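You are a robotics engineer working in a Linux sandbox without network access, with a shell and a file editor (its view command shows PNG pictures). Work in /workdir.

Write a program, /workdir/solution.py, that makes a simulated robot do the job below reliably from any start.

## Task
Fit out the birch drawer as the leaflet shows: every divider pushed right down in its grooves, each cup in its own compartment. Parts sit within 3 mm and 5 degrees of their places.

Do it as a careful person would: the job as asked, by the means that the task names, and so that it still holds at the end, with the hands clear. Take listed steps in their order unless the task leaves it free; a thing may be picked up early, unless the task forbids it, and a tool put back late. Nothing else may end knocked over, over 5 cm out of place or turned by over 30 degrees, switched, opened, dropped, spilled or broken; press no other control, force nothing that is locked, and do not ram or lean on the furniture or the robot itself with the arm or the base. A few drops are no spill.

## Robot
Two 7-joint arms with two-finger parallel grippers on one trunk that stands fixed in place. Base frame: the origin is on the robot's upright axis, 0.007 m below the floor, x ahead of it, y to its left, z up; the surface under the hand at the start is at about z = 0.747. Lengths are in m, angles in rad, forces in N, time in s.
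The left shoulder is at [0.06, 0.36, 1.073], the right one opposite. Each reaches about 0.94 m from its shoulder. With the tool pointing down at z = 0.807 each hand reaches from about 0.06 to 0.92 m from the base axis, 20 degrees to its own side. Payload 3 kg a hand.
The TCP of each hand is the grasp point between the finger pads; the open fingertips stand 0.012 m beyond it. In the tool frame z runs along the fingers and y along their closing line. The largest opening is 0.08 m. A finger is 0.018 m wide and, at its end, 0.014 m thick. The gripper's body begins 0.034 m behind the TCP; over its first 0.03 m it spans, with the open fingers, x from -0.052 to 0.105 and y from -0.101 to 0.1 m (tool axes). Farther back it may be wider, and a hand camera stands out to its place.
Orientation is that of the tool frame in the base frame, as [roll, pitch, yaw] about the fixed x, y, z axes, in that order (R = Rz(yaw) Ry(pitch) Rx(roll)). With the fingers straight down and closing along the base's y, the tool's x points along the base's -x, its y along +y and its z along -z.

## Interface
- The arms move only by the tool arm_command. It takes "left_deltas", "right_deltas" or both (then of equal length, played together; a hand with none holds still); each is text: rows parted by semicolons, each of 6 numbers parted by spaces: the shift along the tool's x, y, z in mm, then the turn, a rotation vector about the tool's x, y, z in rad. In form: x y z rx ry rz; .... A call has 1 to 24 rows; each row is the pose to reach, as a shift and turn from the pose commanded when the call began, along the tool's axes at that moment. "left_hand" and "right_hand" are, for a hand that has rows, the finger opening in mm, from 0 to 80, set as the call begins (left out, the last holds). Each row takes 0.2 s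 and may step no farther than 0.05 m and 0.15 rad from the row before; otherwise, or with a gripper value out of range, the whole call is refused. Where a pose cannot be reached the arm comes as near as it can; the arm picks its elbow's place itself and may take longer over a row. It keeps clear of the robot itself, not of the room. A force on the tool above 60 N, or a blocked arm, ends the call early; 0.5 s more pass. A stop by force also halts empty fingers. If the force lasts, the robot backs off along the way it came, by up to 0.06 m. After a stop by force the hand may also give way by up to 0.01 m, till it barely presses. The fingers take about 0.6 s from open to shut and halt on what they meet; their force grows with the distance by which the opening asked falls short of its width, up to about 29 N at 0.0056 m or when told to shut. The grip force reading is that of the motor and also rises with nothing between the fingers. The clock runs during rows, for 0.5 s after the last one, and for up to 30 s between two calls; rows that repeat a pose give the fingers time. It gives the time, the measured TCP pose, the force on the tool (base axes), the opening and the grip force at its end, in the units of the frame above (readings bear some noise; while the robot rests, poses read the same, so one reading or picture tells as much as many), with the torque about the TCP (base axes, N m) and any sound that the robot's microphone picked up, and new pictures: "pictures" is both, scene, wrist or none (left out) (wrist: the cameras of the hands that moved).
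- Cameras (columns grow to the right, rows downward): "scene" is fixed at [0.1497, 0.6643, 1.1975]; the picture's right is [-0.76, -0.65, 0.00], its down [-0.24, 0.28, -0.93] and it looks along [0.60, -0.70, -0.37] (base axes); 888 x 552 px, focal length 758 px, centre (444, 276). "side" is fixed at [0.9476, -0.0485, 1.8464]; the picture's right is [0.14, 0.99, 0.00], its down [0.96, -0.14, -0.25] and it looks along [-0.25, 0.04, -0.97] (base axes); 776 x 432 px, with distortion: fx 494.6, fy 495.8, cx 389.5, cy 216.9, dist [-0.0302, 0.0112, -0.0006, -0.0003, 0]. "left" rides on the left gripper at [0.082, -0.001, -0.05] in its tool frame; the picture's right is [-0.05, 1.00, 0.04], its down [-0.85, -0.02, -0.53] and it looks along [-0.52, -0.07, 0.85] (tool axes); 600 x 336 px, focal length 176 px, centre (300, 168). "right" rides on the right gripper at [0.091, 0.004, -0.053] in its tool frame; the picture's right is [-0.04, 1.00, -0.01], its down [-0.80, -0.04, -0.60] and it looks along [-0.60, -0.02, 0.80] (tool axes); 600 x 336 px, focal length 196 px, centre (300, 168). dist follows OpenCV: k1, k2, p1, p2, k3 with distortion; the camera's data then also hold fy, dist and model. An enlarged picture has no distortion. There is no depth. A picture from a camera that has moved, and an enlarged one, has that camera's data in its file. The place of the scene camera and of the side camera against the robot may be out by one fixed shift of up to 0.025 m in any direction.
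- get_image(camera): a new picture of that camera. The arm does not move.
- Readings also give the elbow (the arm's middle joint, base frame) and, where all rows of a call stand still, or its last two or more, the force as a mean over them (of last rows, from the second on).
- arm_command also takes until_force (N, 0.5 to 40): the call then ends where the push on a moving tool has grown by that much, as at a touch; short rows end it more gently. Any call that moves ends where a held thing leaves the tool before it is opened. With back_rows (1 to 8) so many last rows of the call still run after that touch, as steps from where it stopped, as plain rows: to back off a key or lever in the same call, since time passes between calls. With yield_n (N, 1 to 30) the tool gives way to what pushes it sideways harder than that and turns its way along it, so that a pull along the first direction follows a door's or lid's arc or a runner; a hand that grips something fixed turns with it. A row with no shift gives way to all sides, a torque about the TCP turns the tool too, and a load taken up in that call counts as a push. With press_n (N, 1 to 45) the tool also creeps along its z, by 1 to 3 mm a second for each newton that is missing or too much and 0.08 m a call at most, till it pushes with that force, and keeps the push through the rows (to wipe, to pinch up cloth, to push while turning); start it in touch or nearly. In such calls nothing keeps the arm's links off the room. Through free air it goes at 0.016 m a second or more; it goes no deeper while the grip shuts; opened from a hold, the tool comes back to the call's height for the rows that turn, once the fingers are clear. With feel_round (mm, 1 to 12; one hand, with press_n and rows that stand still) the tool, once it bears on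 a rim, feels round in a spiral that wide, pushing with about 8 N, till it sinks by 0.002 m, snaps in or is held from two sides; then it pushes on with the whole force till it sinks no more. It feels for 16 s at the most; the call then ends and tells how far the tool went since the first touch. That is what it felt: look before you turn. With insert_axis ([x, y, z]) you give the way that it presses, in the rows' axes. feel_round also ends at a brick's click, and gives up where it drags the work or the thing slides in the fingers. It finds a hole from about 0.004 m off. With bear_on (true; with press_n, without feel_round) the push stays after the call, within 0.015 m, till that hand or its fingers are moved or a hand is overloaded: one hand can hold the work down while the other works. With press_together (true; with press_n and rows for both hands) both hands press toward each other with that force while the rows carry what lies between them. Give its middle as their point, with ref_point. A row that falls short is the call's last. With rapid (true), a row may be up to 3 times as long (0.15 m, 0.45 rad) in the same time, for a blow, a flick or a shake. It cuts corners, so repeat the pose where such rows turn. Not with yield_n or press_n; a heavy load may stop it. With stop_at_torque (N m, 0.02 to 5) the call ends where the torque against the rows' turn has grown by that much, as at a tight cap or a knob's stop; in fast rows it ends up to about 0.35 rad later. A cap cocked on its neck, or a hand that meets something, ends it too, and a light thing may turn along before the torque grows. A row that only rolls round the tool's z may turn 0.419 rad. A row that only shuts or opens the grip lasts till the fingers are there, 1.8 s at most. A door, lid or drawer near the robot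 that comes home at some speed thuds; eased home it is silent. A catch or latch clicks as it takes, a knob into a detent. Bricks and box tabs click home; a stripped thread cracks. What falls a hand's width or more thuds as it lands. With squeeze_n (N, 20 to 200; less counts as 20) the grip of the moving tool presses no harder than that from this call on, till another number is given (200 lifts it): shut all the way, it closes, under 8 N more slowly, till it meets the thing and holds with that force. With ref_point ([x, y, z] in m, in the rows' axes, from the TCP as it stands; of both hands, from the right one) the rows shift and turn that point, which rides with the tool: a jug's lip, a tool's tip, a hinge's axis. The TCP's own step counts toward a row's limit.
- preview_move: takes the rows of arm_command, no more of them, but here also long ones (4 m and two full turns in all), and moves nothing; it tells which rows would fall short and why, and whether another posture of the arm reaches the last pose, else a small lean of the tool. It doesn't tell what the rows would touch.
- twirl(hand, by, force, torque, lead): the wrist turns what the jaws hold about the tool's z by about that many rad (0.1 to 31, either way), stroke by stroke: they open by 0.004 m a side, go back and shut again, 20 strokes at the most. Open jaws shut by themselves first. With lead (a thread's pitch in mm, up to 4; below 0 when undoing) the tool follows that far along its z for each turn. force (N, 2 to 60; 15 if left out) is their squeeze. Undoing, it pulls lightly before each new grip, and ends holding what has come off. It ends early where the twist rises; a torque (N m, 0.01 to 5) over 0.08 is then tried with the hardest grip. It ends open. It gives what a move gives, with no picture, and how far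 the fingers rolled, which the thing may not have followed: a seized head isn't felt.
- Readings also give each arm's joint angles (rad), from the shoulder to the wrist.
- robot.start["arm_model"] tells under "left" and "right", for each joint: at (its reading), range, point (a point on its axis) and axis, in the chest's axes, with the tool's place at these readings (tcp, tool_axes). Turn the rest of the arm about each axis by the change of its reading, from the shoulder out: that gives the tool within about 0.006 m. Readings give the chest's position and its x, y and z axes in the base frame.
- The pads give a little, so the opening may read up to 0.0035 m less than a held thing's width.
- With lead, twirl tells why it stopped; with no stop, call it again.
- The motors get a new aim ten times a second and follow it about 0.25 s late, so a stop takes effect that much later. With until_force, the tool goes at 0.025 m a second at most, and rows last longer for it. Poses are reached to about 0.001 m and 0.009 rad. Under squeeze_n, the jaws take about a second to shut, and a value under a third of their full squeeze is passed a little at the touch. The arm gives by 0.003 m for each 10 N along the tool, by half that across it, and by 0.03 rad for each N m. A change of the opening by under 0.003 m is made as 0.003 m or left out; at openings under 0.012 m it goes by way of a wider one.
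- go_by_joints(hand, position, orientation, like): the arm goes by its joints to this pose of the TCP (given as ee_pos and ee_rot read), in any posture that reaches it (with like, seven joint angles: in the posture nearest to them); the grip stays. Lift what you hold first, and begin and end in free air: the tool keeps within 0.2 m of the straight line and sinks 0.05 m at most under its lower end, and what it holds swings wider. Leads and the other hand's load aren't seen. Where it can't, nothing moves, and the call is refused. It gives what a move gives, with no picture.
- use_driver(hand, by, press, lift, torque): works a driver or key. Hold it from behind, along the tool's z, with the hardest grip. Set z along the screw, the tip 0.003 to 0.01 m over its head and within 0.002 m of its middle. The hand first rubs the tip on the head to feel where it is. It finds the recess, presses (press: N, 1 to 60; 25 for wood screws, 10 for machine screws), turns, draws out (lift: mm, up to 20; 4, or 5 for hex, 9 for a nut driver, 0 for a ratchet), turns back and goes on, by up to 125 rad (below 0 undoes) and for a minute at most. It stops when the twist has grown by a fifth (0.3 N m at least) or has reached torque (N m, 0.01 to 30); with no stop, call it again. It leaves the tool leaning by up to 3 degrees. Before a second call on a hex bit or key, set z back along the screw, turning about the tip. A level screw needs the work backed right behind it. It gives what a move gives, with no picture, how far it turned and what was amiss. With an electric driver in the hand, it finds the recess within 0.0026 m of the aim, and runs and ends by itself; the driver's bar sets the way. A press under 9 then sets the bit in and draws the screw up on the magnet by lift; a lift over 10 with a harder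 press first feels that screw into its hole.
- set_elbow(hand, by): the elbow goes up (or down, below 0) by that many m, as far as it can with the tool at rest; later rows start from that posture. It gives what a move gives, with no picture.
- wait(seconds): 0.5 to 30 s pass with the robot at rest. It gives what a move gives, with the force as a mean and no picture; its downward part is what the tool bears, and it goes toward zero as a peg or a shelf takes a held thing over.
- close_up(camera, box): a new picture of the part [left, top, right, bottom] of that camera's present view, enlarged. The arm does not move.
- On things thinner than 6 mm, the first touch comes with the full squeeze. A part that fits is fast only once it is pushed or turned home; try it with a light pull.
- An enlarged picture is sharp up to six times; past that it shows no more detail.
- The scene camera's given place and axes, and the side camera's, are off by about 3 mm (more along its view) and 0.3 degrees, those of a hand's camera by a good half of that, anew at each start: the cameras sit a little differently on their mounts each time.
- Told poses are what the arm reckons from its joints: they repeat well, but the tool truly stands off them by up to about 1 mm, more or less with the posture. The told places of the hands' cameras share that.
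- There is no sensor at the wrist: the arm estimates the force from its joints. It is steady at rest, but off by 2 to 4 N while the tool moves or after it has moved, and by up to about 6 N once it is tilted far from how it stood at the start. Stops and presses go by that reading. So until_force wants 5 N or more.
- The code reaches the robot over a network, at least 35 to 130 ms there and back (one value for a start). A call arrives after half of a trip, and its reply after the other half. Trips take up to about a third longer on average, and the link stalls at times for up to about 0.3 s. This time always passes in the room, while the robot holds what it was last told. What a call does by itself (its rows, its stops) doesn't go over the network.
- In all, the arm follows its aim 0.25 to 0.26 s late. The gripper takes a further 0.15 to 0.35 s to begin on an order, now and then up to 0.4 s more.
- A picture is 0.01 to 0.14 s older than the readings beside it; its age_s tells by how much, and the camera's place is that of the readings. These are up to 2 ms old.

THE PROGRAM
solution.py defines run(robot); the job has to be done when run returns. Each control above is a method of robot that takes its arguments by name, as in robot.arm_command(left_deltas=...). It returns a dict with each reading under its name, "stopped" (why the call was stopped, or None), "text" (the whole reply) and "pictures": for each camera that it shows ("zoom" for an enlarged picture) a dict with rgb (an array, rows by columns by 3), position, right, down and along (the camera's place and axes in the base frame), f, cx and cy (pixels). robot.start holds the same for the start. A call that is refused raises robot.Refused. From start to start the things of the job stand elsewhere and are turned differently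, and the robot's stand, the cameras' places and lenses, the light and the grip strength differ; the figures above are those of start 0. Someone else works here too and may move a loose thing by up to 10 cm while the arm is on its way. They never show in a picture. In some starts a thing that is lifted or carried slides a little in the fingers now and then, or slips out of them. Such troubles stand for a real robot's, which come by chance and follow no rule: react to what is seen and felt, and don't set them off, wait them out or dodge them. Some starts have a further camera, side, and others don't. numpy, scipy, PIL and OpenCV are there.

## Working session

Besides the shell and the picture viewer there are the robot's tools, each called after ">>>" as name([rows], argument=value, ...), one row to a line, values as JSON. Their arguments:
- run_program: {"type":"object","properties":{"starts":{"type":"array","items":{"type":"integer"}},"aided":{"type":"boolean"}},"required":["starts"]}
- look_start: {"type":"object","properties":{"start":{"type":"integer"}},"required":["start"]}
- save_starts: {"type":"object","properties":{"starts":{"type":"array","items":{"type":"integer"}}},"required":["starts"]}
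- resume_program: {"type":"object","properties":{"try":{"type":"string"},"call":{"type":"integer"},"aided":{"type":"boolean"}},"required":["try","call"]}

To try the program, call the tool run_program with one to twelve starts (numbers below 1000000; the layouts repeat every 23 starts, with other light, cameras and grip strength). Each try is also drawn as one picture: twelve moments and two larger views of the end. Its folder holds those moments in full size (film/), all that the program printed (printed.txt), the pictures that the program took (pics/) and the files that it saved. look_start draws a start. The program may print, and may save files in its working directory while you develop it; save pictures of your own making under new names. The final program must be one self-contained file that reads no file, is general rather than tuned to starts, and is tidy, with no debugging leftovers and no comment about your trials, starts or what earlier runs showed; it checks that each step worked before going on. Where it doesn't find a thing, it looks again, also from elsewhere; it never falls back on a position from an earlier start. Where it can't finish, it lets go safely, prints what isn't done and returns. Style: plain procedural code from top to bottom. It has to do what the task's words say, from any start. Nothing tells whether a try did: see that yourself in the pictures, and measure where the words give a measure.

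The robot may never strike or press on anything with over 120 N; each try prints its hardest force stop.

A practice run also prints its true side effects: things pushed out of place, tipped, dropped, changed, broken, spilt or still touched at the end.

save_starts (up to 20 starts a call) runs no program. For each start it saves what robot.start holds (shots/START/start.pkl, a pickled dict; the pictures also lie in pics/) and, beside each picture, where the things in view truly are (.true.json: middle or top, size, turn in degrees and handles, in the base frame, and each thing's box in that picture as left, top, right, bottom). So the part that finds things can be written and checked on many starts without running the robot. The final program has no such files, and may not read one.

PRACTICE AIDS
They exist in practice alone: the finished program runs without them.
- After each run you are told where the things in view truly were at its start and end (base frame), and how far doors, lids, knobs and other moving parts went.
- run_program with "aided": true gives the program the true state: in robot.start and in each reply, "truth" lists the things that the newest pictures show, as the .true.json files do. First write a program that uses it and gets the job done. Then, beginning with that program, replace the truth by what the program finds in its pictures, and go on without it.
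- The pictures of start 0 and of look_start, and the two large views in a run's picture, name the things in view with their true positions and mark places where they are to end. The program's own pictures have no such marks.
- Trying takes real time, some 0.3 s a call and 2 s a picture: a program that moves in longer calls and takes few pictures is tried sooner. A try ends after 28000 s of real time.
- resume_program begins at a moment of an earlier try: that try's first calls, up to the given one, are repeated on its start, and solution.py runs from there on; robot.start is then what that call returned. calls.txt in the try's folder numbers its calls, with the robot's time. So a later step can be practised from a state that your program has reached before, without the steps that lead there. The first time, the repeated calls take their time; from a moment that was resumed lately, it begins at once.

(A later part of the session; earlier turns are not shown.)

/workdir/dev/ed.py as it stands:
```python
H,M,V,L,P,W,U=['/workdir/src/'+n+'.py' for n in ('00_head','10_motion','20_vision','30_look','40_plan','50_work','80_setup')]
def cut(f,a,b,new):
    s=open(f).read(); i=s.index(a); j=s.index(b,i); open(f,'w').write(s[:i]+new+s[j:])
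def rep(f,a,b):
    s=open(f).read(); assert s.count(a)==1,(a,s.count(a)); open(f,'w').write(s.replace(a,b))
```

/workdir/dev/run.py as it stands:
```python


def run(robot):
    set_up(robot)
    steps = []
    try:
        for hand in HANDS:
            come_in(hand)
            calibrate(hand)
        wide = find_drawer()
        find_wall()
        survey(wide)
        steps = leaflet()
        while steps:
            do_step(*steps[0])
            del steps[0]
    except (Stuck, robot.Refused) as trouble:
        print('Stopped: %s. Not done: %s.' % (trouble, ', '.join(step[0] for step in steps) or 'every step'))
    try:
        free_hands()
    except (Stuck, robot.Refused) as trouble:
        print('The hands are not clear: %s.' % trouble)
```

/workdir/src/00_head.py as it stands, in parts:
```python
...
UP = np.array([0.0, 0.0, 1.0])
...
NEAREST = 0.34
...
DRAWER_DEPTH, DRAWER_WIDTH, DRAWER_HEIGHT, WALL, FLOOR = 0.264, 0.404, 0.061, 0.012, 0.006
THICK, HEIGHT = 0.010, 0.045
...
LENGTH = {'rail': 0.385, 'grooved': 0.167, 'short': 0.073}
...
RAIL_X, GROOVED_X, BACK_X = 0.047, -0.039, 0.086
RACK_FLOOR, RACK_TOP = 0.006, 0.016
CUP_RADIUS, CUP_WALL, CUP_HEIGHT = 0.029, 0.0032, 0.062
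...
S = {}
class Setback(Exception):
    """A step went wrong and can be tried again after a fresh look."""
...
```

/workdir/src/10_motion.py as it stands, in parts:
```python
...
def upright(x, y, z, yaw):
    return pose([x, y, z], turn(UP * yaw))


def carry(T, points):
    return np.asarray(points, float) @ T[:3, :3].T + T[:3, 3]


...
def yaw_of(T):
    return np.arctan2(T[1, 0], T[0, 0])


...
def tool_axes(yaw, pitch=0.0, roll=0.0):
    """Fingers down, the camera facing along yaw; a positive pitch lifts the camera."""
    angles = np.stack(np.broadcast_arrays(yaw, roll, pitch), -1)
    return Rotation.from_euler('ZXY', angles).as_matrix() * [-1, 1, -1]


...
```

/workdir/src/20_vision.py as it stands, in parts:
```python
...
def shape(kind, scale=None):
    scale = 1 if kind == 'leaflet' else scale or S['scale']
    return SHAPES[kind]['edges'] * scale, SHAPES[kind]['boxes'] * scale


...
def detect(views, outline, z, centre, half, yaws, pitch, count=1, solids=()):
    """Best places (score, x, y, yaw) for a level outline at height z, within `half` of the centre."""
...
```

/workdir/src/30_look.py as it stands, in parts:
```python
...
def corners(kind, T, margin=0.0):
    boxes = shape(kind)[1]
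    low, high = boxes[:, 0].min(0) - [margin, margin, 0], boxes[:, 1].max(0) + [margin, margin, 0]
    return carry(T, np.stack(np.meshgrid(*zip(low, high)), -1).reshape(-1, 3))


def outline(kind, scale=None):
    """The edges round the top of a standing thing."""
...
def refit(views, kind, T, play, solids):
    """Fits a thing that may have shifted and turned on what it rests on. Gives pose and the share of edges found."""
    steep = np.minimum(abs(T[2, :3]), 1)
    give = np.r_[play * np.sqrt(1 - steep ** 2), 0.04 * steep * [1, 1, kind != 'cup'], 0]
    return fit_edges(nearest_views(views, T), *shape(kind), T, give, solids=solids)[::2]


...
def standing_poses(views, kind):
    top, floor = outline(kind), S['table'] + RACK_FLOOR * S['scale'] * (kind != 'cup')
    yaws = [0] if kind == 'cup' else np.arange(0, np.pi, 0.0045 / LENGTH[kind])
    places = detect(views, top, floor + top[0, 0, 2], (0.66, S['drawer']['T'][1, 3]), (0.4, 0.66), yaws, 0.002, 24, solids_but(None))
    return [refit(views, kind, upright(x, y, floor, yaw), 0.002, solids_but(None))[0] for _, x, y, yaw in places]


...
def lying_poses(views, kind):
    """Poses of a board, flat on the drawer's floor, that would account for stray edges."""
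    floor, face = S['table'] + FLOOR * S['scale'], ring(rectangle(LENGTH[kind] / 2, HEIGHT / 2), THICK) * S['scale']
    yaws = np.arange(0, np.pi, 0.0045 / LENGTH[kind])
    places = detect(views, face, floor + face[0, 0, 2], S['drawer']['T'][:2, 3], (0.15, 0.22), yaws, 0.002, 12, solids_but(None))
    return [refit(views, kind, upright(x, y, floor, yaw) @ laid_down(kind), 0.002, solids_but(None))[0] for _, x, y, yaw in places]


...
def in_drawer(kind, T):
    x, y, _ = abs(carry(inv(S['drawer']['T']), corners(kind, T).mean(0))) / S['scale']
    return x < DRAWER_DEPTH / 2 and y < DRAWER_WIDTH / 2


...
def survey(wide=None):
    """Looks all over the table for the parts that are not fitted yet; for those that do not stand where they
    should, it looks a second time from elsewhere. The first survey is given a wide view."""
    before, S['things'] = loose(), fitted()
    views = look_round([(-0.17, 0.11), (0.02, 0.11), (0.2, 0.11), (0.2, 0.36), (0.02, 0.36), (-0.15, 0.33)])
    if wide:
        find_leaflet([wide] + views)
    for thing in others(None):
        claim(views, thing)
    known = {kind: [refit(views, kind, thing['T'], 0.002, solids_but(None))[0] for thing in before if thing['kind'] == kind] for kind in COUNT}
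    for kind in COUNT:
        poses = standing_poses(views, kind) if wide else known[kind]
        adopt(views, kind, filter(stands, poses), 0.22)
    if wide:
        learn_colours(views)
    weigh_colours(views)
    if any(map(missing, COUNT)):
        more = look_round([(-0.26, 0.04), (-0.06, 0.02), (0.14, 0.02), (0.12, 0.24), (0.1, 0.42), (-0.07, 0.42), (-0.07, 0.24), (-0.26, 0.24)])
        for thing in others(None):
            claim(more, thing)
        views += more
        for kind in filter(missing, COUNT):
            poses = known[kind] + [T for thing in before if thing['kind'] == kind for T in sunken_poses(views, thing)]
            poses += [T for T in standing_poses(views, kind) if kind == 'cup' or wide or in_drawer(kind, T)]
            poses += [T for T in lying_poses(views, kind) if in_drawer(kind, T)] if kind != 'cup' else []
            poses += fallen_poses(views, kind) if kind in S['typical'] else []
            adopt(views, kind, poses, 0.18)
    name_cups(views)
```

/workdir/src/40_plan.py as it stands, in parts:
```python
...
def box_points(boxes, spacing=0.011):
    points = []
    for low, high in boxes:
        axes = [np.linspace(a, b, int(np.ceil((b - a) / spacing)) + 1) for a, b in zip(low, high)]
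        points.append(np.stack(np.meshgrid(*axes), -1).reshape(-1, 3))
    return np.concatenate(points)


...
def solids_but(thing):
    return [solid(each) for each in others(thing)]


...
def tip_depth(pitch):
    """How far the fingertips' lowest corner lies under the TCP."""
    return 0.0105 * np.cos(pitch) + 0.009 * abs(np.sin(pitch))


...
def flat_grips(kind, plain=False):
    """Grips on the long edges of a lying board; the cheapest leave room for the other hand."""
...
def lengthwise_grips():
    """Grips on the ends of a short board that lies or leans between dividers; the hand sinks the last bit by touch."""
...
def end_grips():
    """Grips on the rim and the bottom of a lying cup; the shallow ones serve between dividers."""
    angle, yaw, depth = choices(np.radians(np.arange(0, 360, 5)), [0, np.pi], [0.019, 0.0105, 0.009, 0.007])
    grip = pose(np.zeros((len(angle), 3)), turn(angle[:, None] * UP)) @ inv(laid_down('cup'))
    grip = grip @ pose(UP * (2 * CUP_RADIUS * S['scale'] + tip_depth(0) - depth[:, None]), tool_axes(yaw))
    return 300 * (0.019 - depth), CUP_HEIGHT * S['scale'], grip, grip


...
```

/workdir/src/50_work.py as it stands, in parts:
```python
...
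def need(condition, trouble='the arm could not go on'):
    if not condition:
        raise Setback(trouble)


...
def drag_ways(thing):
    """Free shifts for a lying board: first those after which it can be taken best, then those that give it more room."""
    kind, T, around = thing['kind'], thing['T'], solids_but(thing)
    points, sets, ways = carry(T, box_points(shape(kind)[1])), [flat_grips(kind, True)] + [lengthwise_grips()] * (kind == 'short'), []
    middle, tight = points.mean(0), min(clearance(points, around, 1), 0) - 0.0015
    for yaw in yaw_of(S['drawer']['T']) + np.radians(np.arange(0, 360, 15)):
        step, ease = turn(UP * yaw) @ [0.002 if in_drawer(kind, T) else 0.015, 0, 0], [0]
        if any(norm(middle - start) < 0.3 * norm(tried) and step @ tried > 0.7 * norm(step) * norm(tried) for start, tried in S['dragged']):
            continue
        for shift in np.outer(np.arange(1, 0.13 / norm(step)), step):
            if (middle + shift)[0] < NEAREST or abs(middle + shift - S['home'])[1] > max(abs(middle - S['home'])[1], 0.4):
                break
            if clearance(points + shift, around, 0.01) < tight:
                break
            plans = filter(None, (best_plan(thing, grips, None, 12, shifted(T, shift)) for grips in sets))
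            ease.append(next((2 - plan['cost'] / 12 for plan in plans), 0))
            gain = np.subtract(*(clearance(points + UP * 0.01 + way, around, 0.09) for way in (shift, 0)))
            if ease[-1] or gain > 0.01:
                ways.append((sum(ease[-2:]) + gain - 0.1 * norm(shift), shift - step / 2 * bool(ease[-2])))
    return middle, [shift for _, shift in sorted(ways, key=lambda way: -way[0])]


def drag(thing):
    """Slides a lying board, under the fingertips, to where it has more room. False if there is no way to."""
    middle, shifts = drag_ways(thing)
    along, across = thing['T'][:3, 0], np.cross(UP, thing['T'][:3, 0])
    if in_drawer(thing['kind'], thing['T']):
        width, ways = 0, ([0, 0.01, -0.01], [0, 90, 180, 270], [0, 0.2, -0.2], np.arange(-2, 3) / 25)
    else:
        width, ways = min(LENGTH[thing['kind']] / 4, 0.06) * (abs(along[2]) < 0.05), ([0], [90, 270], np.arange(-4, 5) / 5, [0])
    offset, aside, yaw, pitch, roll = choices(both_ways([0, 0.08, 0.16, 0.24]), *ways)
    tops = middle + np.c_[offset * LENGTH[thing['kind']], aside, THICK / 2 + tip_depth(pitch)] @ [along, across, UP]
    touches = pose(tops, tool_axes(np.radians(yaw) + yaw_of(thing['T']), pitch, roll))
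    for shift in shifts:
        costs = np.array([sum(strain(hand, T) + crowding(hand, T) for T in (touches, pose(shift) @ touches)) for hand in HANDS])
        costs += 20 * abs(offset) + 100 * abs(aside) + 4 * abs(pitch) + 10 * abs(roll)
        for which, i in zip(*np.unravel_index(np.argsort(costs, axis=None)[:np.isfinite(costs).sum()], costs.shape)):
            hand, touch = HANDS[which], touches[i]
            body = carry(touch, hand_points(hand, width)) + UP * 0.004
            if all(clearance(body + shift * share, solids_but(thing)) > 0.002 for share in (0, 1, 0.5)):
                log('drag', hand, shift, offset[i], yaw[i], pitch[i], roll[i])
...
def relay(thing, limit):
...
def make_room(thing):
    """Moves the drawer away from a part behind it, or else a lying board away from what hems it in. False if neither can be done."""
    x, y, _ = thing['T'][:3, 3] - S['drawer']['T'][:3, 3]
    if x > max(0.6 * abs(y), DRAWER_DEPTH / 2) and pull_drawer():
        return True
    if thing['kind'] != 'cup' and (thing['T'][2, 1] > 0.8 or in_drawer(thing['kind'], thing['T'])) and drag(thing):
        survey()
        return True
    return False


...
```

```bash
cd /workdir && python3 - <<'E'
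exec(open('/workdir/dev/ed.py').read())
rep(W,"Free shifts for a lying board:","Free shifts for a lying part:")
rep(W,"""    points, sets, ways = carry(T, box_points(shape(kind)[1])), [flat_grips(kind, True)] + [lengthwise_grips()] * (kind == 'short'), []
""","""    sets = [end_grips()] if kind == 'cup' else [flat_grips(kind, True)] + [lengthwise_grips()] * (kind == 'short')
    points, ways = carry(T, box_points(shape(kind)[1])), []
""")
rep(W,"Slides a lying board, under","Slides a lying part, under")
rep(W,"""    along, across = thing['T'][:3, 0], np.cross(UP, thing['T'][:3, 0])
""","""    axis, length, height = (2, CUP_HEIGHT, 2 * CUP_RADIUS) if thing['kind'] == 'cup' else (0, LENGTH[thing['kind']], THICK)
    along, across = thing['T'][:3, axis], np.cross(UP, thing['T'][:3, axis])
""")
rep(W,"min(LENGTH[thing['kind']] / 4, 0.06)","min(length / 4, 0.06)")
rep(W,"np.c_[offset * LENGTH[thing['kind']], aside, THICK / 2 + tip_depth(pitch)]","np.c_[offset * length, aside, height / 2 * S['scale'] + tip_depth(pitch)]")
rep(W,"tool_axes(np.radians(yaw) + yaw_of(thing['T']), pitch, roll))","tool_axes(np.radians(yaw) + np.arctan2(along[1], along[0]), pitch, roll))")
rep(W,"or else a lying board away","or else a lying part away")
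rep(W,"""    if thing['kind'] != 'cup' and (thing['T'][2, 1] > 0.8 or in_drawer(thing['kind'], thing['T'])) and drag(thing):""",
"""    inside = in_drawer(thing['kind'], thing['T'])
    slides = inside and abs(thing['T'][2, 2]) < 0.6 if thing['kind'] == 'cup' else inside or thing['T'][2, 1] > 0.8
    if slides and drag(thing):""")
E
sed -n '/^def standing_poses/,/^def laid/p;/^def evidence/,/^def adopt/p' src/30_look.py; sed -n '/^def bring/,/^def free_hands/p' src/50_work.py
```

```text
def standing_poses(views, kind):
    top, floor = outline(kind), S['table'] + RACK_FLOOR * S['scale'] * (kind != 'cup')
    yaws = [0] if kind == 'cup' else np.arange(0, np.pi, 0.0045 / LENGTH[kind])
    places = detect(views, top, floor + top[0, 0, 2], (0.66, S['drawer']['T'][1, 3]), (0.4, 0.66), yaws, 0.002, 24, solids_but(None))
    return [refit(views, kind, upright(x, y, floor, yaw), 0.002, solids_but(None))[0] for _, x, y, yaw in places]


def laid_down(kind):
def evidence(views, kind, T):
    """How well its colour and the unclaimed edges, both along it and across, bear out a thing at T."""
    edges, boxes = shape(kind)
    core, solids = carry(T, box_points(boxes * [0.8, 0.5, 0.5], 0.004) + UP * 0.01), solids_but(None) + [(T, boxes)]
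    if clearance(core, solids[:-1]) < 0 or core[:, 0].mean() < NEAREST - 0.06:
        return 0
    totals, counts, likeness = np.zeros(2), np.full(2, 30.0), [0]
    for view in nearest_views(views, T):
        points, directions = visible_marks(view, edges, T, solids)
        if len(points):
            lengthwise = abs(directions[:, 0]) > 0.707
            totals += np.bincount(lengthwise, agreement(view, T, points, directions), 2)
            counts += np.bincount(lengthwise, minlength=2)
        if kind in S['typical']:
            likeness.extend(S['typical'][kind][hues(view, colours_at(view, carry(T, skin(kind)[0]), solids))])
    belief = 0.75 ** sum(norm(spot - core.mean(0)) < 0.06 and not stands(T) for spot in S['empty'])
    return belief * np.sqrt(np.maximum(totals / counts, 0).prod()) * np.interp(np.mean(likeness), [-5, -0.5], [0.6 * (kind == 'cup'), 1])


def adopt(views, kind, poses, least):
def bring(name, kind, place):
    """Brings a part to its place or, if no grip serves for that, a step nearer to it."""
    parts = sorted((thing for thing in loose() if thing['name'] in (name, kind)), key=lambda thing: thing['T'][0, 3])
    need(parts, 'it is not seen')
    for thing in parts:
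        for goal in alike(thing, S['drawer']['T'] @ place):
            if kind != 'cup' and in_grooves(thing, goal):
                hand = HANDS[int(goal[1, 3] < 0)]
                log(name, 'IN GROOVES')
                park(hand)
                watch(other(hand), goal)
                return press_home(hand, thing, inv(S['drawer']['T']) @ goal)
    for thing in parts:
        if in_drawer(kind, thing['T']) and not (kind == 'cup' and stands(thing['T'])):
            return need(relay(thing, 14) or make_room(thing) or relay(thing, 30), 'there is no way to get it out of the drawer')
        if not stands(thing['T']) and (relay(thing, 14) or make_room(thing)):
            return
    standing = [thing for thing in parts if stands(thing['T'])]
    for thing in standing:
        plan = best_plan(thing, rim_grips(0.3) if kind == 'cup' else edge_grips(kind), [S['drawer']['T'] @ place], 3.5)
        if plan:
            log(name, 'direct', tell(plan))
            if take(thing, plan):
                (fit_cup if kind == 'cup' else fit_divider)(plan['hand'], thing, inv(S['drawer']['T']) @ plan['goal'])
            return park(other(plan['hand']))
    if not any(relay(thing, 14) for thing in standing) and not any(map(make_room, standing)):
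        need(any(relay(thing, 30) for thing in parts), 'there is no way to take it')


def free_hands():
```

```bash
cd /workdir && python3 - <<'E'
exec(open('/workdir/dev/ed.py').read())
cut(L,"def standing_poses(views, kind):","def laid_down",'''def standing_poses(views, kind, raised):
    """Poses of a part, upright on the table or else raised on a rack or the drawer's floor, that would account for stray edges."""
    top, floor = outline(kind), S['table'] + FLOOR * S['scale'] * raised
    yaws = [0] if kind == 'cup' else np.arange(0, np.pi, 0.0045 / LENGTH[kind])
    places = detect(views, top, floor + top[0, 0, 2], (0.66, S['drawer']['T'][1, 3]), (0.4, 0.66), yaws, 0.002, 24, solids_but(None))
    return [refit(views, kind, upright(x, y, floor, yaw), 0.002, solids_but(None))[0] for _, x, y, yaw in places]


''')
rep(L,"poses = standing_poses(views, kind) if wide","poses = standing_poses(views, kind, kind != 'cup') if wide")
rep(L,"""            poses += [T for T in standing_poses(views, kind) if kind == 'cup' or wide or in_drawer(kind, T)]
            poses += [T for T in lying_poses(views, kind) if in_drawer(kind, T)] if kind != 'cup' else []
""","""            poses += [T for T in standing_poses(views, kind, True) if in_drawer(kind, T) or (wide and kind != 'cup')]
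            if kind == 'cup':
                poses += [T for T in standing_poses(views, kind, False) if not in_drawer(kind, T)]
            else:
                poses += [T for T in lying_poses(views, kind) if in_drawer(kind, T)]
""")
rep(H,"RACK_FLOOR, RACK_TOP = 0.006, 0.016","RACK_TOP = 0.016")
rep(L,"or core[:, 0].mean() < NEAREST - 0.06:","or core[:, 0].mean() < NEAREST - 0.06 or S['wall'] @ np.r_[core.mean(0), 1] < 0:")
rep(W,"""        need(any(relay(thing, 30) for thing in parts), 'there is no way to take it')
""","""        if not any(relay(thing, 30) for thing in parts):
            S['empty'] += [corners(kind, thing['T']).mean(0) for thing in parts]
            raise Setback('there is no way to take it')
""")
E
grep -n RACK_FLOOR src/*.py; sed -i 's/RACK_FLOOR/FLOOR/' dev/debug.py; cat dev/cases.py | head -40; grep -H "DROP" runs/061_start*/printed.txt | sed 's/runs.//; s/.printed.txt:./:/; s/].*//' | tr '\n' ' '
```

```text
# the surveys that followed a drop: (run, first views+things, later views, state, truth)
exec(open('/workdir/dev/lib.py').read())
import re
KIND = {'long drawer rail': 'rail', 'grooved divider': 'grooved', 'short divider': 'short'}
def off(t): return ''
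def centre(kind,T): return carry(T,[0,0,(CUP_HEIGHT if kind=='cup' else HEIGHT)/2*S['scale']])
def drops(run):
    return [(int(a),b) for a,b in re.findall(r'\[(\d+)\] DROP (\w+)',open('/workdir/runs/%s/printed.txt'%run).read())]
def survey_after(d,call):
    vs=d['views']; i=[k for k,v in enumerate(vs) if v['call']>call and v['by']=='look_down'][0]; j=i
    while j<len(vs) and vs[j]['by']=='look_down' and j-i<30: j+=1
    return vs[i-1],vs[i:j],vs[min(j,len(vs)-1)]
def truth_of(vs):
    tr={(t['name'],)+tuple(np.round(t['centre'],2)):dict(t,kind=KIND.get(t['name'],'cup')) for v in vs for t in v['truth'] or [] if t['name'] in KIND or 'organizer cup' in t['name']}
    return list(tr.values())
061_start288:395 061_start288:496 061_start289:468 061_start290:529 061_start290:624 061_start291:517 061_start291:641 061_start292:475 061_start292:588 061_start293:391 061_start293:487 061_start294:443 061_start294:539 061_start295:433 061_start295:541 
```

```bash
cd /workdir && ls && ls src dev old && wc -l src/*.py dev/run.py && diff -r old/src_057 src | head -400
```

```text
dev
old
pics
runs
shots
solution.py
src
start0
dev:
a.png
a1.png
a2.png
a3.png
a4.png
a5.png
a6.png
a7.png
a8.png
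anyg.py
b1.png
b2.png
b3.png
b4.png
b5.png
b6.png
b7.png
b8.png
base.py
bd.sh
bg.py
build.sh
bundle.py
c1.py
c2.py
c3.py
c4.py
c5.py
cache
cache.py
cases.py
col.py
cupdrop.py
cupin.py
debug.py
depths.py
drawers.pkl
drops.py
ed.py
ev.sh
f.sh
fallen.py
farcup.py
final.sh
first.py
fk.py
found69.pkl
found70.pkl
found71.pkl
found72.pkl
found74.pkl
found75.pkl
found76.pkl
found77.pkl
found78.pkl
found79.pkl
found80.pkl
found97.pkl
found_042_start138_182.pkl
found_042_start138_43.pkl
found_042_start138_552.pkl
found_042_start139_226.pkl
found_042_start139_59.pkl
found_042_start139_646.pkl
found_042_start140_431.pkl
found_042_start140_44.pkl
found_042_start141_83.pkl
found_042_start142_200.pkl
found_042_start142_50.pkl
found_042_start142_527.pkl
found_042_start142_978.pkl
found_042_start149_466.pkl
found_042_start149_57.pkl
found_042_start149_842.pkl
ft.py
ft.sh
jt.py
lane.py
lane2.py
lanedrop.py
lib.py
lint.py
ln.sh
m.png
m2.png
mont.py
p.sh
plantest.py
probe1.py
probe10.py
probe11.py
probe12.py
probe14.py
probe2.py
probe3.py
probe4.py
probe5.py
probe6.py
probe7.py
probe8.py
probe9.py
push.py
q.sh
r.sh
rb.sh
rec.py
rec2.py
rec3.py
resurvey.py
run.py
show.py
showfound.py
sp.py
spans.py
state.py
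stick.py
sub.py
t1.py
t10.py
t11.py
t12.py
t13.py
t14.py
t15.py
t16.py
t17.py
t18.py
t186.py
t19.py
t2.py
t20.py
t21.py
t22.py
t23.py
t24.py
t25.py
t26.py
t27.py
t28.py
t29.py
t3.py
t30.py
t31.py
t32.py
t4.py
t5.py
t6.py
t7.py
t8.py
t9.py
tr.py
truepose.py
util.py
why.py

old:
final_057.py
src_012
src_043
src_045
src_048
src_054
src_057

src:
00_head.py
10_motion.py
20_vision.py
30_look.py
40_plan.py
50_work.py
80_setup.py
   69 src/00_head.py
  218 src/10_motion.py
  321 src/20_vision.py
  474 src/30_look.py
  232 src/40_plan.py
  581 src/50_work.py
   15 src/80_setup.py
   22 dev/run.py
 1932 total
diff -r old/src_057/00_head.py src/00_head.py
42c42
< RACK_FLOOR, RACK_TOP = 0.006, 0.016
---
> RACK_TOP = 0.016
48a49,51
> 
> # Walls thinner than this are held gently.
> THIN = 0.006
diff -r old/src_057/30_look.py src/30_look.py
254,255c254,256
< def standing_poses(views, kind):
<     top, floor = outline(kind), S['table'] + RACK_FLOOR * S['scale'] * (kind != 'cup')
---
> def standing_poses(views, kind, raised):
>     """Poses of a part, upright on the table or else raised on a rack or the drawer's floor, that would account for stray edges."""
>     top, floor = outline(kind), S['table'] + FLOOR * S['scale'] * raised
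380c381
<     if clearance(core, solids[:-1]) < 0 or core[:, 0].mean() < NEAREST - 0.06:
---
>     if clearance(core, solids[:-1]) < 0 or core[:, 0].mean() < NEAREST - 0.06 or S['wall'] @ np.r_[core.mean(0), 1] < 0:
454c455
<         poses = standing_poses(views, kind) if wide else known[kind]
---
>         poses = standing_poses(views, kind, kind != 'cup') if wide else known[kind]
466,467c467,471
<             poses += [T for T in standing_poses(views, kind) if kind == 'cup' or wide or in_drawer(kind, T)]
<             poses += [T for T in lying_poses(views, kind) if in_drawer(kind, T)] if kind != 'cup' else []
---
>             poses += [T for T in standing_poses(views, kind, True) if in_drawer(kind, T) or (wide and kind != 'cup')]
>             if kind == 'cup':
>                 poses += [T for T in standing_poses(views, kind, False) if not in_drawer(kind, T)]
>             else:
>                 poses += [T for T in lying_poses(views, kind) if in_drawer(kind, T)]
diff -r old/src_057/40_plan.py src/40_plan.py
120,121c120,121
<     """Grips on the rim and the bottom of a lying cup."""
<     angle, yaw = choices(np.radians(np.arange(0, 360, 10)), [0, np.pi])
---
>     """Grips on the rim and the bottom of a lying cup; the shallow ones serve between dividers."""
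>     angle, yaw, depth = choices(np.radians(np.arange(0, 360, 5)), [0, np.pi], [0.019, 0.0105, 0.009, 0.007])
123,124c123,124
<     grip = grip @ pose(np.tile(UP * 1.7 * CUP_RADIUS * S['scale'], (len(yaw), 1)), tool_axes(yaw))
<     return np.zeros(len(yaw)), CUP_HEIGHT * S['scale'], grip, grip
---
>     grip = grip @ pose(UP * (2 * CUP_RADIUS * S['scale'] + tip_depth(0) - depth[:, None]), tool_axes(yaw))
>     return 300 * (0.019 - depth), CUP_HEIGHT * S['scale'], grip, grip
diff -r old/src_057/50_work.py src/50_work.py
22,23c22,27
< def relocate(views, thing, play):
<     """Fits a resting thing anew, within `play` of where it was. True if it is there."""
---
> def shut(hand, span):
>     send(hand, [S['aim'][hand]] * 5, width=0, touching=True, squeeze_n=20 if span < THIN else 200)
> 
> 
> def relocate(views, thing, play, least=0.35):
>     """Fits a resting thing anew, within `play` of where it was. True if at least that share of its edges is there."""
29c33
<     return share > 0.35
---
>     return share > least
49c53
<     set_fingers(hand, 0)
---
>     shut(hand, plan['span'])
71a76,92
> def leave(hand, thing, place, height):
>     """Lets go of a thing at its place and rises by that height. A cup's wall may cling to a pad: the fingers then slide down it."""
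>     low = S['aim'][hand]
>     let_go(hand, thing)
>     for attempt in range(4 if thing['span'] < THIN else 0):
>         thing['T'] = place
>         move(hand, shifted(low, UP * 0.022), rest=2)
>         if relocate([snap(hand)], thing, 0.008, 0.6):
>             break
>         move(hand, shifted(low, -UP * 0.008), until_force=8, touching=True)
>         if attempt:
>             shut(hand, thing['span'])
>             set_fingers(hand, thing['span'] + LEAVING_PLAY['cup'])
>     thing['T'] = place
>     move(hand, shifted(low, UP * height), step=0.02, rest=2)
> 
> 
79,81c100
<     thing['T'] = place
<     let_go(hand, thing)
<     lift(hand)
---
>     leave(hand, thing, place, 0.08)
109c128
<         set_fingers(taker, 0)
---
>         shut(taker, span)
123c142
<     """Free shifts for a lying board: first those after which it can be taken best, then those that give it more room."""
---
>     """Free shifts for a lying part: first those after which it can be taken best, then those that give it more room."""
125c144,145
<     points, sets, ways = carry(T, box_points(shape(kind)[1])), [flat_grips(kind, True)] + [lengthwise_grips()] * (kind == 'short'), []
---
>     sets = [end_grips()] if kind == 'cup' else [flat_grips(kind, True)] + [lengthwise_grips()] * (kind == 'short')
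>     points, ways = carry(T, box_points(shape(kind)[1])), []
145c165
<     """Slides a lying board, under the fingertips, to where it has more room. False if there is no way to."""
---
>     """Slides a lying part, under the fingertips, to where it has more room. False if there is no way to."""
147c167,168
<     along, across = thing['T'][:3, 0], np.cross(UP, thing['T'][:3, 0])
---
>     axis, length, height = (2, CUP_HEIGHT, 2 * CUP_RADIUS) if thing['kind'] == 'cup' else (0, LENGTH[thing['kind']], THICK)
>     along, across = thing['T'][:3, axis], np.cross(UP, thing['T'][:3, axis])
151c172
<         width, ways = min(LENGTH[thing['kind']] / 4, 0.06) * (abs(along[2]) < 0.05), ([0], [90, 270], np.arange(-4, 5) / 5, [0])
---
>         width, ways = min(length / 4, 0.06) * (abs(along[2]) < 0.05), ([0], [90, 270], np.arange(-4, 5) / 5, [0])
153,154c174,175
<     tops = middle + np.c_[offset * LENGTH[thing['kind']], aside, THICK / 2 + tip_depth(pitch)] @ [along, across, UP]
<     touches = pose(tops, tool_axes(np.radians(yaw) + yaw_of(thing['T']), pitch, roll))
---
>     tops = middle + np.c_[offset * length, aside, height / 2 * S['scale'] + tip_depth(pitch)] @ [along, across, UP]
>     touches = pose(tops, tool_axes(np.radians(yaw) + np.arctan2(along[1], along[0]), pitch, roll))
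241c262
<     """Fits a part near the guess: across by the working hand's views, if any, along and in height by the idle hand's. True if it is seen."""
---
>     """Fits a board near the guess: across by the working hand's views, if any, along and in height by the idle hand's. True if it is seen."""
248,254c269,272
<     if thing['kind'] == 'cup':
<         T, _, share = fit_edges(own + side, edges, boxes, T, [0.003, 0.003, 0.003, 0.05, 0.05, 0, 0], reach=5.0, solids=solids)
<     else:
<         T = fit_edges(own, edges, boxes, T, [0, 0.0004, 0, 0.002, 0, 0.004, 0], solids=solids)[0]
<         T, _, share = fit_edges(side, edges, boxes, T, [0.002, 0, 0.002, 0, 0.02, 0, 0], solids=solids)
<         if len(side) > 1:
<             T = best_shift(side[:1], edges, boxes, T, lattice([0.003, 0, 0], 0.0001), solids)[1]
---
>     T = fit_edges(own, edges, boxes, T, [0, 0.0004, 0, 0.002, 0, 0.004, 0], solids=solids)[0]
>     T, _, share = fit_edges(side, edges, boxes, T, [0.002, 0, 0.002, 0, 0.02, 0, 0], solids=solids)
>     if len(side) > 1:
>         T = best_shift(side[:1], edges, boxes, T, lattice([0.003, 0, 0], 0.0001), solids)[1]
262c280
<     """Finds how a thing sits in the fingers."""
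---
>     """Finds how a board sits in the fingers."""
270a289,300
> def measure_cup(hand, thing, own):
>     """Finds how a cup hangs in the fingers, between which it may have slid and swung."""
>     need(holds(hand, thing['span']), 'the part slipped out')
>     T = own[0]['tool']
>     guesses = [T @ pose(UP * depth, turn([0, swing, 0])) @ thing['held'] for depth in (0, 0.004, 0.008) for swing in np.arange(-4, 5) / 12]
>     fits = [fit_edges(own, *shape('cup'), guess, [0.003, 0.003, 0.003, 0.05, 0.05, 0, 0], reach=5.0) for guess in guesses]
>     found, _, share = max(fits, key=lambda fit: fit[2])
>     log('   part', mm(thing['T'], found), '%.2f' % share)
>     need(share > 0.5, 'the part is not seen in the fingers')
>     thing.update(T=found, held=inv(T) @ found)
> 
> 
272c302
<     """Holds a thing over its place, with the idle hand looking on, and measures both."""
---
>     """Holds a thing over its place, a board with the idle hand looking on, and measures the drawer. Gives the hand's views."""
274,275c304,306
<     need(travel(hand, goal @ inv(thing['held']), carrying_height()))
<     watch(other(hand), goal)
---
>     need(travel(hand, goal @ inv(thing['held']), carrying_height(), rest=3 * (thing['kind'] == 'cup')))
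>     if thing['kind'] != 'cup':
>         watch(other(hand), goal)
277,279c308,310
<     own = [snap(hand)]
<     measure_drawer(own)
<     measure_held(hand, thing, own)
---
>     views = [snap(hand)]
>     measure_drawer(views)
>     return views
381c412
<         hover(hand, thing, place)
---
>         measure_held(hand, thing, hover(hand, thing, place))
390c421
<     hover(hand, thing, place)
---
>     measure_cup(hand, thing, hover(hand, thing, place))
395,397c426
<     thing['T'] = S['drawer']['T'] @ place
<     let_go(hand, thing)
<     lift(hand, 0.06)
---
>     leave(hand, thing, S['drawer']['T'] @ place, 0.06)
421c450
<     set_fingers(hand, 0)
---
>     shut(hand, WALL)
467c496
<     """Moves the drawer away from a part behind it, or else a lying board away from what hems it in. False if neither can be done."""
---
>     """Moves the drawer away from a part behind it, or else a lying part away from what hems it in. False if neither can be done."""
471c500,502
<     if thing['kind'] != 'cup' and (thing['T'][2, 1] > 0.8 or in_drawer(thing['kind'], thing['T'])) and drag(thing):
---
>     inside = in_drawer(thing['kind'], thing['T'])
>     slides = inside and abs(thing['T'][2, 2]) < 0.6 if thing['kind'] == 'cup' else inside or thing['T'][2, 1] > 0.8
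>     if slides and drag(thing):
508c539,541
<         need(any(relay(thing, 30) for thing in parts), 'there is no way to take it')
---
>         if not any(relay(thing, 30) for thing in parts):
>             S['empty'] += [corners(kind, thing['T']).mean(0) for thing in parts]
>             raise Setback('there is no way to take it')
```

```bash
cd /workdir && cat src/00_head.py src/10_motion.py src/80_setup.py dev/run.py
```

```text
from functools import cache, partial
from itertools import permutations

import cv2
import numpy as np
from numpy.linalg import inv, norm
from scipy.ndimage import gaussian_filter
from scipy.spatial import ConvexHull
from scipy.spatial.distance import cdist
from scipy.spatial.transform import Rotation

UP = np.array([0.0, 0.0, 1.0])
HANDS = ('left', 'right')

# The arms.
UPPER_ARM, FOREARM, FOREARM_KINK, WRIST_BACK, WRIST_OUT = 0.327, 0.393, 0.21, 0.207, 0.088
STRETCH = 0.716
ARM_STIFFNESS, HARDEST_PUSH = 3300, 56
ROLL_MIDDLE, ROLL_SPAN = {'left': -0.785, 'right': 0.785}, 2.75

# Balls (x, y, z, radius) round the fingers, the hand, its camera and the wrist, in the tool's axes.
HAND_BALLS = np.array([[0, 45, 0, 15], [0, -45, 0, 15], [0, 80, -60, 38], [0, -80, -60, 38], [-35, 0, -60, 25], [95, 0, -65, 38],
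                       [0, 0, -140, 60], [0, 0, -250, 70]]) / 1000

# The edges of a shut finger that its camera sees, in the tool's axes.
FINGER_EDGES = np.array([[[9, 2, 9.54], [9, 13, 9.54]], [[9, 9.4, -4], [9, 9.4, 8.5]], [[9, 14.29, -4], [9, 14.29, 8.5]],
                         [[-9, 1, -5.48], [-9, 5.5, -5.48]], [[-7, 8.46, -5.48], [7, 8.46, -5.48]]]) / 1000

# About how high the work lies; the true height is measured.
TABLE = 0.747

# Nothing is put down nearer to the robot than this.
NEAREST = 0.34

# The kit at its nominal size; the real size is this times a measured scale.
DRAWER_DEPTH, DRAWER_WIDTH, DRAWER_HEIGHT, WALL, FLOOR = 0.264, 0.404, 0.061, 0.012, 0.006
THICK, HEIGHT = 0.010, 0.045
GROOVE_WIDTH, GROOVE_DEPTH = 0.0116, 0.0035
LENGTH = {'rail': 0.385, 'grooved': 0.167, 'short': 0.073}
COLUMN, ROW = 0.078, 0.040
RAIL_X, GROOVED_X, BACK_X = 0.047, -0.039, 0.086
RACK_TOP = 0.016
CUP_RADIUS, CUP_WALL, CUP_HEIGHT = 0.029, 0.0032, 0.062
LEAFLET_WIDTH, LEAFLET_HEIGHT, LEAFLET_FOOT, LEAFLET_LEAN = 0.42, 0.307, 0.005, np.pi / 6

# How much wider than a thing the fingers open to take it and to let it go.
TAKING_PLAY = {'rail': 0.010, 'grooved': 0.016, 'short': 0.014, 'cup': 0.018}
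LEAVING_PLAY = {'rail': 0.012, 'grooved': 0.012, 'short': 0.010, 'cup': 0.012}

# Walls thinner than this are held gently.
THIN = 0.006

# Where a board can be taken, counted from its middle.
GRIP_OFFSETS = {'rail': (0, 0.022, 0.058, 0.078, 0.098, 0.136, 0.158, 0.18), 'grooved': (0.02, 0.058), 'short': (0, 0.012, 0.022, 0.028)}

COUNT = {'rail': 1, 'grooved': 4, 'short': 7, 'cup': 3}
HUES = (80, 80, 12)
BLUENESS = {'red cup': -0.36, 'white cup': -0.03, 'blue cup': 0.24}

S = {}


class Setback(Exception):
    """A step went wrong and can be tried again after a fresh look."""


class Stuck(Exception):
    """The job cannot go on."""


# ---------------------------------------------------------------- poses

def turn(vector):
    return Rotation.from_rotvec(vector).as_matrix()


def pose(position, axes=np.eye(3)):
    T = np.zeros(np.shape(position)[:-1] + (4, 4))
    T[..., :3, :3], T[..., :3, 3], T[..., 3, 3] = axes, position, 1
    return T


def upright(x, y, z, yaw):
    return pose([x, y, z], turn(UP * yaw))


def carry(T, points):
    return np.asarray(points, float) @ T[:3, :3].T + T[:3, 3]


def shifted(T, shift):
    return pose(T[:3, 3] + shift, T[:3, :3])


def at_height(T, z):
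    return shifted(T, UP * (z - T[2, 3]))


def yaw_of(T):
    return np.arctan2(T[1, 0], T[0, 0])


def wrap(angle, period=2 * np.pi):
    return (angle + period / 2) % period - period / 2


def gap(A, B):
    """Shift and turn that lead from pose A to pose B, in A's axes."""
    D = inv(A) @ B
    return D[:3, 3], Rotation.from_matrix(D[:3, :3]).as_rotvec()


def between(A, B, share):
    shift, spin = gap(A, B)
    return A @ pose(shift * share, turn(spin * share))


def tool_axes(yaw, pitch=0.0, roll=0.0):
    """Fingers down, the camera facing along yaw; a positive pitch lifts the camera."""
    angles = np.stack(np.broadcast_arrays(yaw, roll, pitch), -1)
    return Rotation.from_euler('ZXY', angles).as_matrix() * [-1, 1, -1]


# ---------------------------------------------------------------- arms

def other(hand):
    return HANDS[hand == 'left']


def side_of(hand):
    return 1 if hand == 'left' else -1


def posture(hand, T):
    """For a tool pose, or a stack of them: the way from shoulder to wrist, its length, and the last joint's roll."""
    z = T[..., :3, 2]
    arm = T[..., :3, 3] - WRIST_BACK * z - S['shoulder'][hand]
    inward = (arm * z).sum(-1, keepdims=True) * z - arm
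    inward /= norm(inward, axis=-1, keepdims=True)
    arm += WRIST_OUT * inward
    roll = np.arctan2((inward * T[..., :3, 1]).sum(-1), (inward * T[..., :3, 0]).sum(-1))
    return arm, norm(arm, axis=-1), wrap(roll - ROLL_MIDDLE[hand]) + ROLL_MIDDLE[hand]


def bend(hand, T):
    """The sine of the angle by which the tool points under the line of the forearm."""
    arm, distance, _ = posture(hand, T)
    corner = np.arccos(np.minimum((distance ** 2 + FOREARM ** 2 - UPPER_ARM ** 2) / (2 * distance * FOREARM), 1))
    dip = corner + FOREARM_KINK - np.arcsin(arm[..., 2] / distance)
    outward = (T[..., :2, 2] * arm[..., :2]).sum(-1) / norm(arm[..., :2], axis=-1)
    return -outward * np.sin(dip) - T[..., 2, 2] * np.cos(dip)


def wall_room(T):
    """How far hand and wrist keep from the wall."""
    plane = S['wall'] @ T
    return (plane[..., :3] @ HAND_BALLS[:, :3].T - HAND_BALLS[:, 3]).min(-1) + plane[..., 3]


def off_wall(T, room):
    return shifted(T, S['wall'][:3] * max(room - wall_room(T), 0))


def reaches(hand, T, stretch=STRETCH):
    arm, distance, roll = posture(hand, T)
    free = (arm[..., 2] + S['shoulder'][hand][2] > S['table'] + 0.14) & (T[..., 2, 2] < -0.35) & (wall_room(T) > 0.008)
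    return (0.26 < distance) & (distance < stretch) & (abs(roll - ROLL_MIDDLE[hand]) < ROLL_SPAN) & free


def tool(hand):
    reading = S['reading']
    return pose(reading[hand + '_ee_pos'], Rotation.from_euler('xyz', reading[hand + '_ee_rot']).as_matrix())


def opening(hand):
    return S['reading'][hand + '_grip_width']


def send(hand, poses, width=None, touching=False, **options):
    """One call with a row for each pose. True if all rows ran."""
    aim = S['aim'][hand]
    rows = []
    for T in poses:
        shift, spin = gap(aim, T)
        rows.append(' '.join('%.5f' % v for v in np.r_[shift * 1000, spin]))
    if width is not None:
        options[hand + '_hand'] = float(np.clip(width * 1000, 0, 80))
    options[hand + '_deltas'] = '; '.join(rows)
    reading = S['reading'] = S['robot'].arm_command(**options)
    whole = reading['stopped'] is None and 'out of reach' not in reading['text']
    S['overloads'][hand] = (S['overloads'][hand] + 1) * any(word in reading['text'] for word in ('passed its limit', 'was blocked'))
    if not whole or 'press_n' in options:
        S['aim'][hand], S['trust'][hand] = tool(hand), 0
    elif touching:
        S['aim'][hand] = poses[-1]
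    else:
        # The commanded pose is not told: it is averaged from where the free arm comes to rest.
        astray = norm(gap(poses[-1], tool(hand))[0]) > 0.004
        S['trust'][hand] = 1 if astray else min(S['trust'][hand] + 1, 5)
        S['aim'][hand] = between(poses[-1], tool(hand), 1 / S['trust'][hand])
    if S['overloads'][hand] == 3:
        raise Stuck('the %s arm is caught on something' % hand)
    return whole


def move(hand, *waypoints, step=0.045, rest=0, **options):
    """Straight lines through the waypoints, then `rest` rows at rest. True if it got there."""
    poses = [S['aim'][hand]]
    for T in waypoints:
        start = poses[-1]
        shift, spin = gap(start, T)
        count = max(1, int(np.ceil(max(norm(shift) / step, norm(spin) / 0.125))))
        poses += [between(start, T, (i + 1) / count) for i in range(count)]
    poses = poses[1:] + poses[-1:] * rest
    for first in range(0, len(poses), 24):
        if not send(hand, poses[first:first + 24], **options):
            return False
    return True


def come_in(hand):
    """A hand that starts far out to its side may hang beyond a low wall: it rises, and feels its way round to the front, elbow first."""
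    start, shoulder = tool(hand), S['shoulder'][hand] * [1, 1, 0]
    x, y, _ = start[:3, 3] + [0.07, 0, 0] - shoulder
    if side_of(hand) * y < 0.25:
        return
    arc = [pose(shoulder + turn(UP * yaw) @ [np.hypot(x, y), 0, S['table'] + 0.45], start[:3, :3]) for yaw in np.linspace(np.arctan2(y, x), 0, 6)]
    S['reading'] = S['robot'].set_elbow(hand=hand, by=-0.04)
    for goal in arc:
        move(hand, goal, until_force=15)
        if S['reading']['stopped']:
            raise Stuck('the %s hand cannot be brought to the table' % hand)


def twisted(hand):
    return abs(S['reading'][hand + '_joint angles'][2]) > 0.75


def straighten(hand, height):
    """Move by move the elbow drifts out, where there may be a wall, and the upper arm twists.
    This undoes both, the twist only in free air at that height. False if the arm was stopped."""
    x, y, _ = posture(hand, tool(hand))[0]
    if abs((S['reading'][hand + '_elbow'] - S['shoulder'][hand]) @ [-y, x, 0]) > 0.06 * np.hypot(x, y):
        S['reading'] = S['robot'].set_elbow(hand=hand, by=0.2)
    if not twisted(hand):
        return True
    if S['aim'][hand][2, 3] < height - 0.002 and not move(hand, at_height(S['aim'][hand], height)):
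        return False
    reading = S['reading']
    joints = reading[hand + '_joint angles']
    like = [float(-side_of(hand) * np.arctan2(y, x)), float(joints[1] * np.cos(joints[2])), 0, *joints[3:]]
    try:
        S['reading'] = S['robot'].go_by_joints(hand=hand, position=reading[hand + '_ee_pos'], orientation=reading[hand + '_ee_rot'], like=like)
    except S['robot'].Refused:
        log('UNTWIST REFUSED', joints)
        return True
    log('   untwist', hand, np.array(joints), np.array(S['reading'][hand + '_joint angles']), mm(S['aim'][hand], tool(hand)))
    S['aim'][hand], S['trust'][hand] = tool(hand), 0
    return S['reading']['stopped'] is None


def travel(hand, goal, height, rest=0, width=None):
    """Up to the height, across with the wrist turning the way its joint allows, and down to the goal."""
    start = S['aim'][hand]
    ends = [at_height(T, max(T[2, 3], height)) for T in (start, goal)]
    yaws, leans = [], []
    for T in ends:
        lean = Rotation.align_vectors([T[:3, 2]], [-UP])[0]
        yaw = yaw_of(pose(np.zeros(3), -lean.as_matrix().T @ T[:3, :3]))
        dx, dy, _ = T[:3, 3] - S['shoulder'][hand]
        unwound = np.arctan2(dy, dx) + posture(hand, T)[2]
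        yaws.append(unwound + wrap(yaw - unwound))
        leans.append(lean.as_rotvec())
    sweep = np.hypot(yaws[1] - yaws[0], norm(leans[1] - leans[0]))
    count = max(1, int(np.ceil(max(norm(ends[1][:3, 3] - ends[0][:3, 3]) / 0.044, sweep / 0.115))))
    waypoints = ends[:1] if start[2, 3] < height - 0.002 else []
    for share in np.linspace(0, 1, count + 1)[1:]:
        position, yaw, lean = ((1 - share) * a + share * b for a, b in ([T[:3, 3] for T in ends], yaws, leans))
        waypoints.append(off_wall(pose(position, turn(lean) @ tool_axes(yaw)), 0.025))
    while straighten(hand, height):
        leg = 3 if twisted(hand) else 8
        if len(waypoints) < leg + 4:
            return move(hand, *waypoints, goal, rest=rest, width=width)
        if not move(hand, *waypoints[:leg], width=width, touching=True):
            break
        del waypoints[:leg]
    return False


def set_up(robot):
    start = robot.start
    chest = pose(start['chest position'], np.array(start['chest axes']).T)
    S.clear()
    S.update(robot=robot, reading=start, shoulder={}, aim={}, trust={}, overloads={}, camera={}, things=[], failed=[], empty=[], dragged=[],
             hues={}, typical={}, table=TABLE, random=np.random.default_rng(0), home=np.zeros(3), wall=np.array([0, 1, 0, 10]))
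    for hand in HANDS:
        picture = start['pictures'][hand]
        mount = inv(tool(hand)) @ eye_of(picture)
        S['camera'][hand] = {'told': mount, 'mount': mount, 'f': picture['f'], 'size': np.array(picture['rgb'].shape[1::-1], float),
                             'centre': np.array([picture['cx'], picture['cy']])}
        S['shoulder'][hand] = carry(chest, start['arm_model'][hand]['point'][0])
        S['aim'][hand], S['trust'][hand], S['overloads'][hand] = tool(hand), 2, 0


def run(robot):
    set_up(robot)
    steps = []
    try:
        for hand in HANDS:
            come_in(hand)
            calibrate(hand)
        wide = find_drawer()
        find_wall()
        survey(wide)
        steps = leaflet()
        while steps:
            do_step(*steps[0])
            del steps[0]
    except (Stuck, robot.Refused) as trouble:
        print('Stopped: %s. Not done: %s.' % (trouble, ', '.join(step[0] for step in steps) or 'every step'))
    try:
        free_hands()
    except (Stuck, robot.Refused) as trouble:
        print('The hands are not clear: %s.' % trouble)
```

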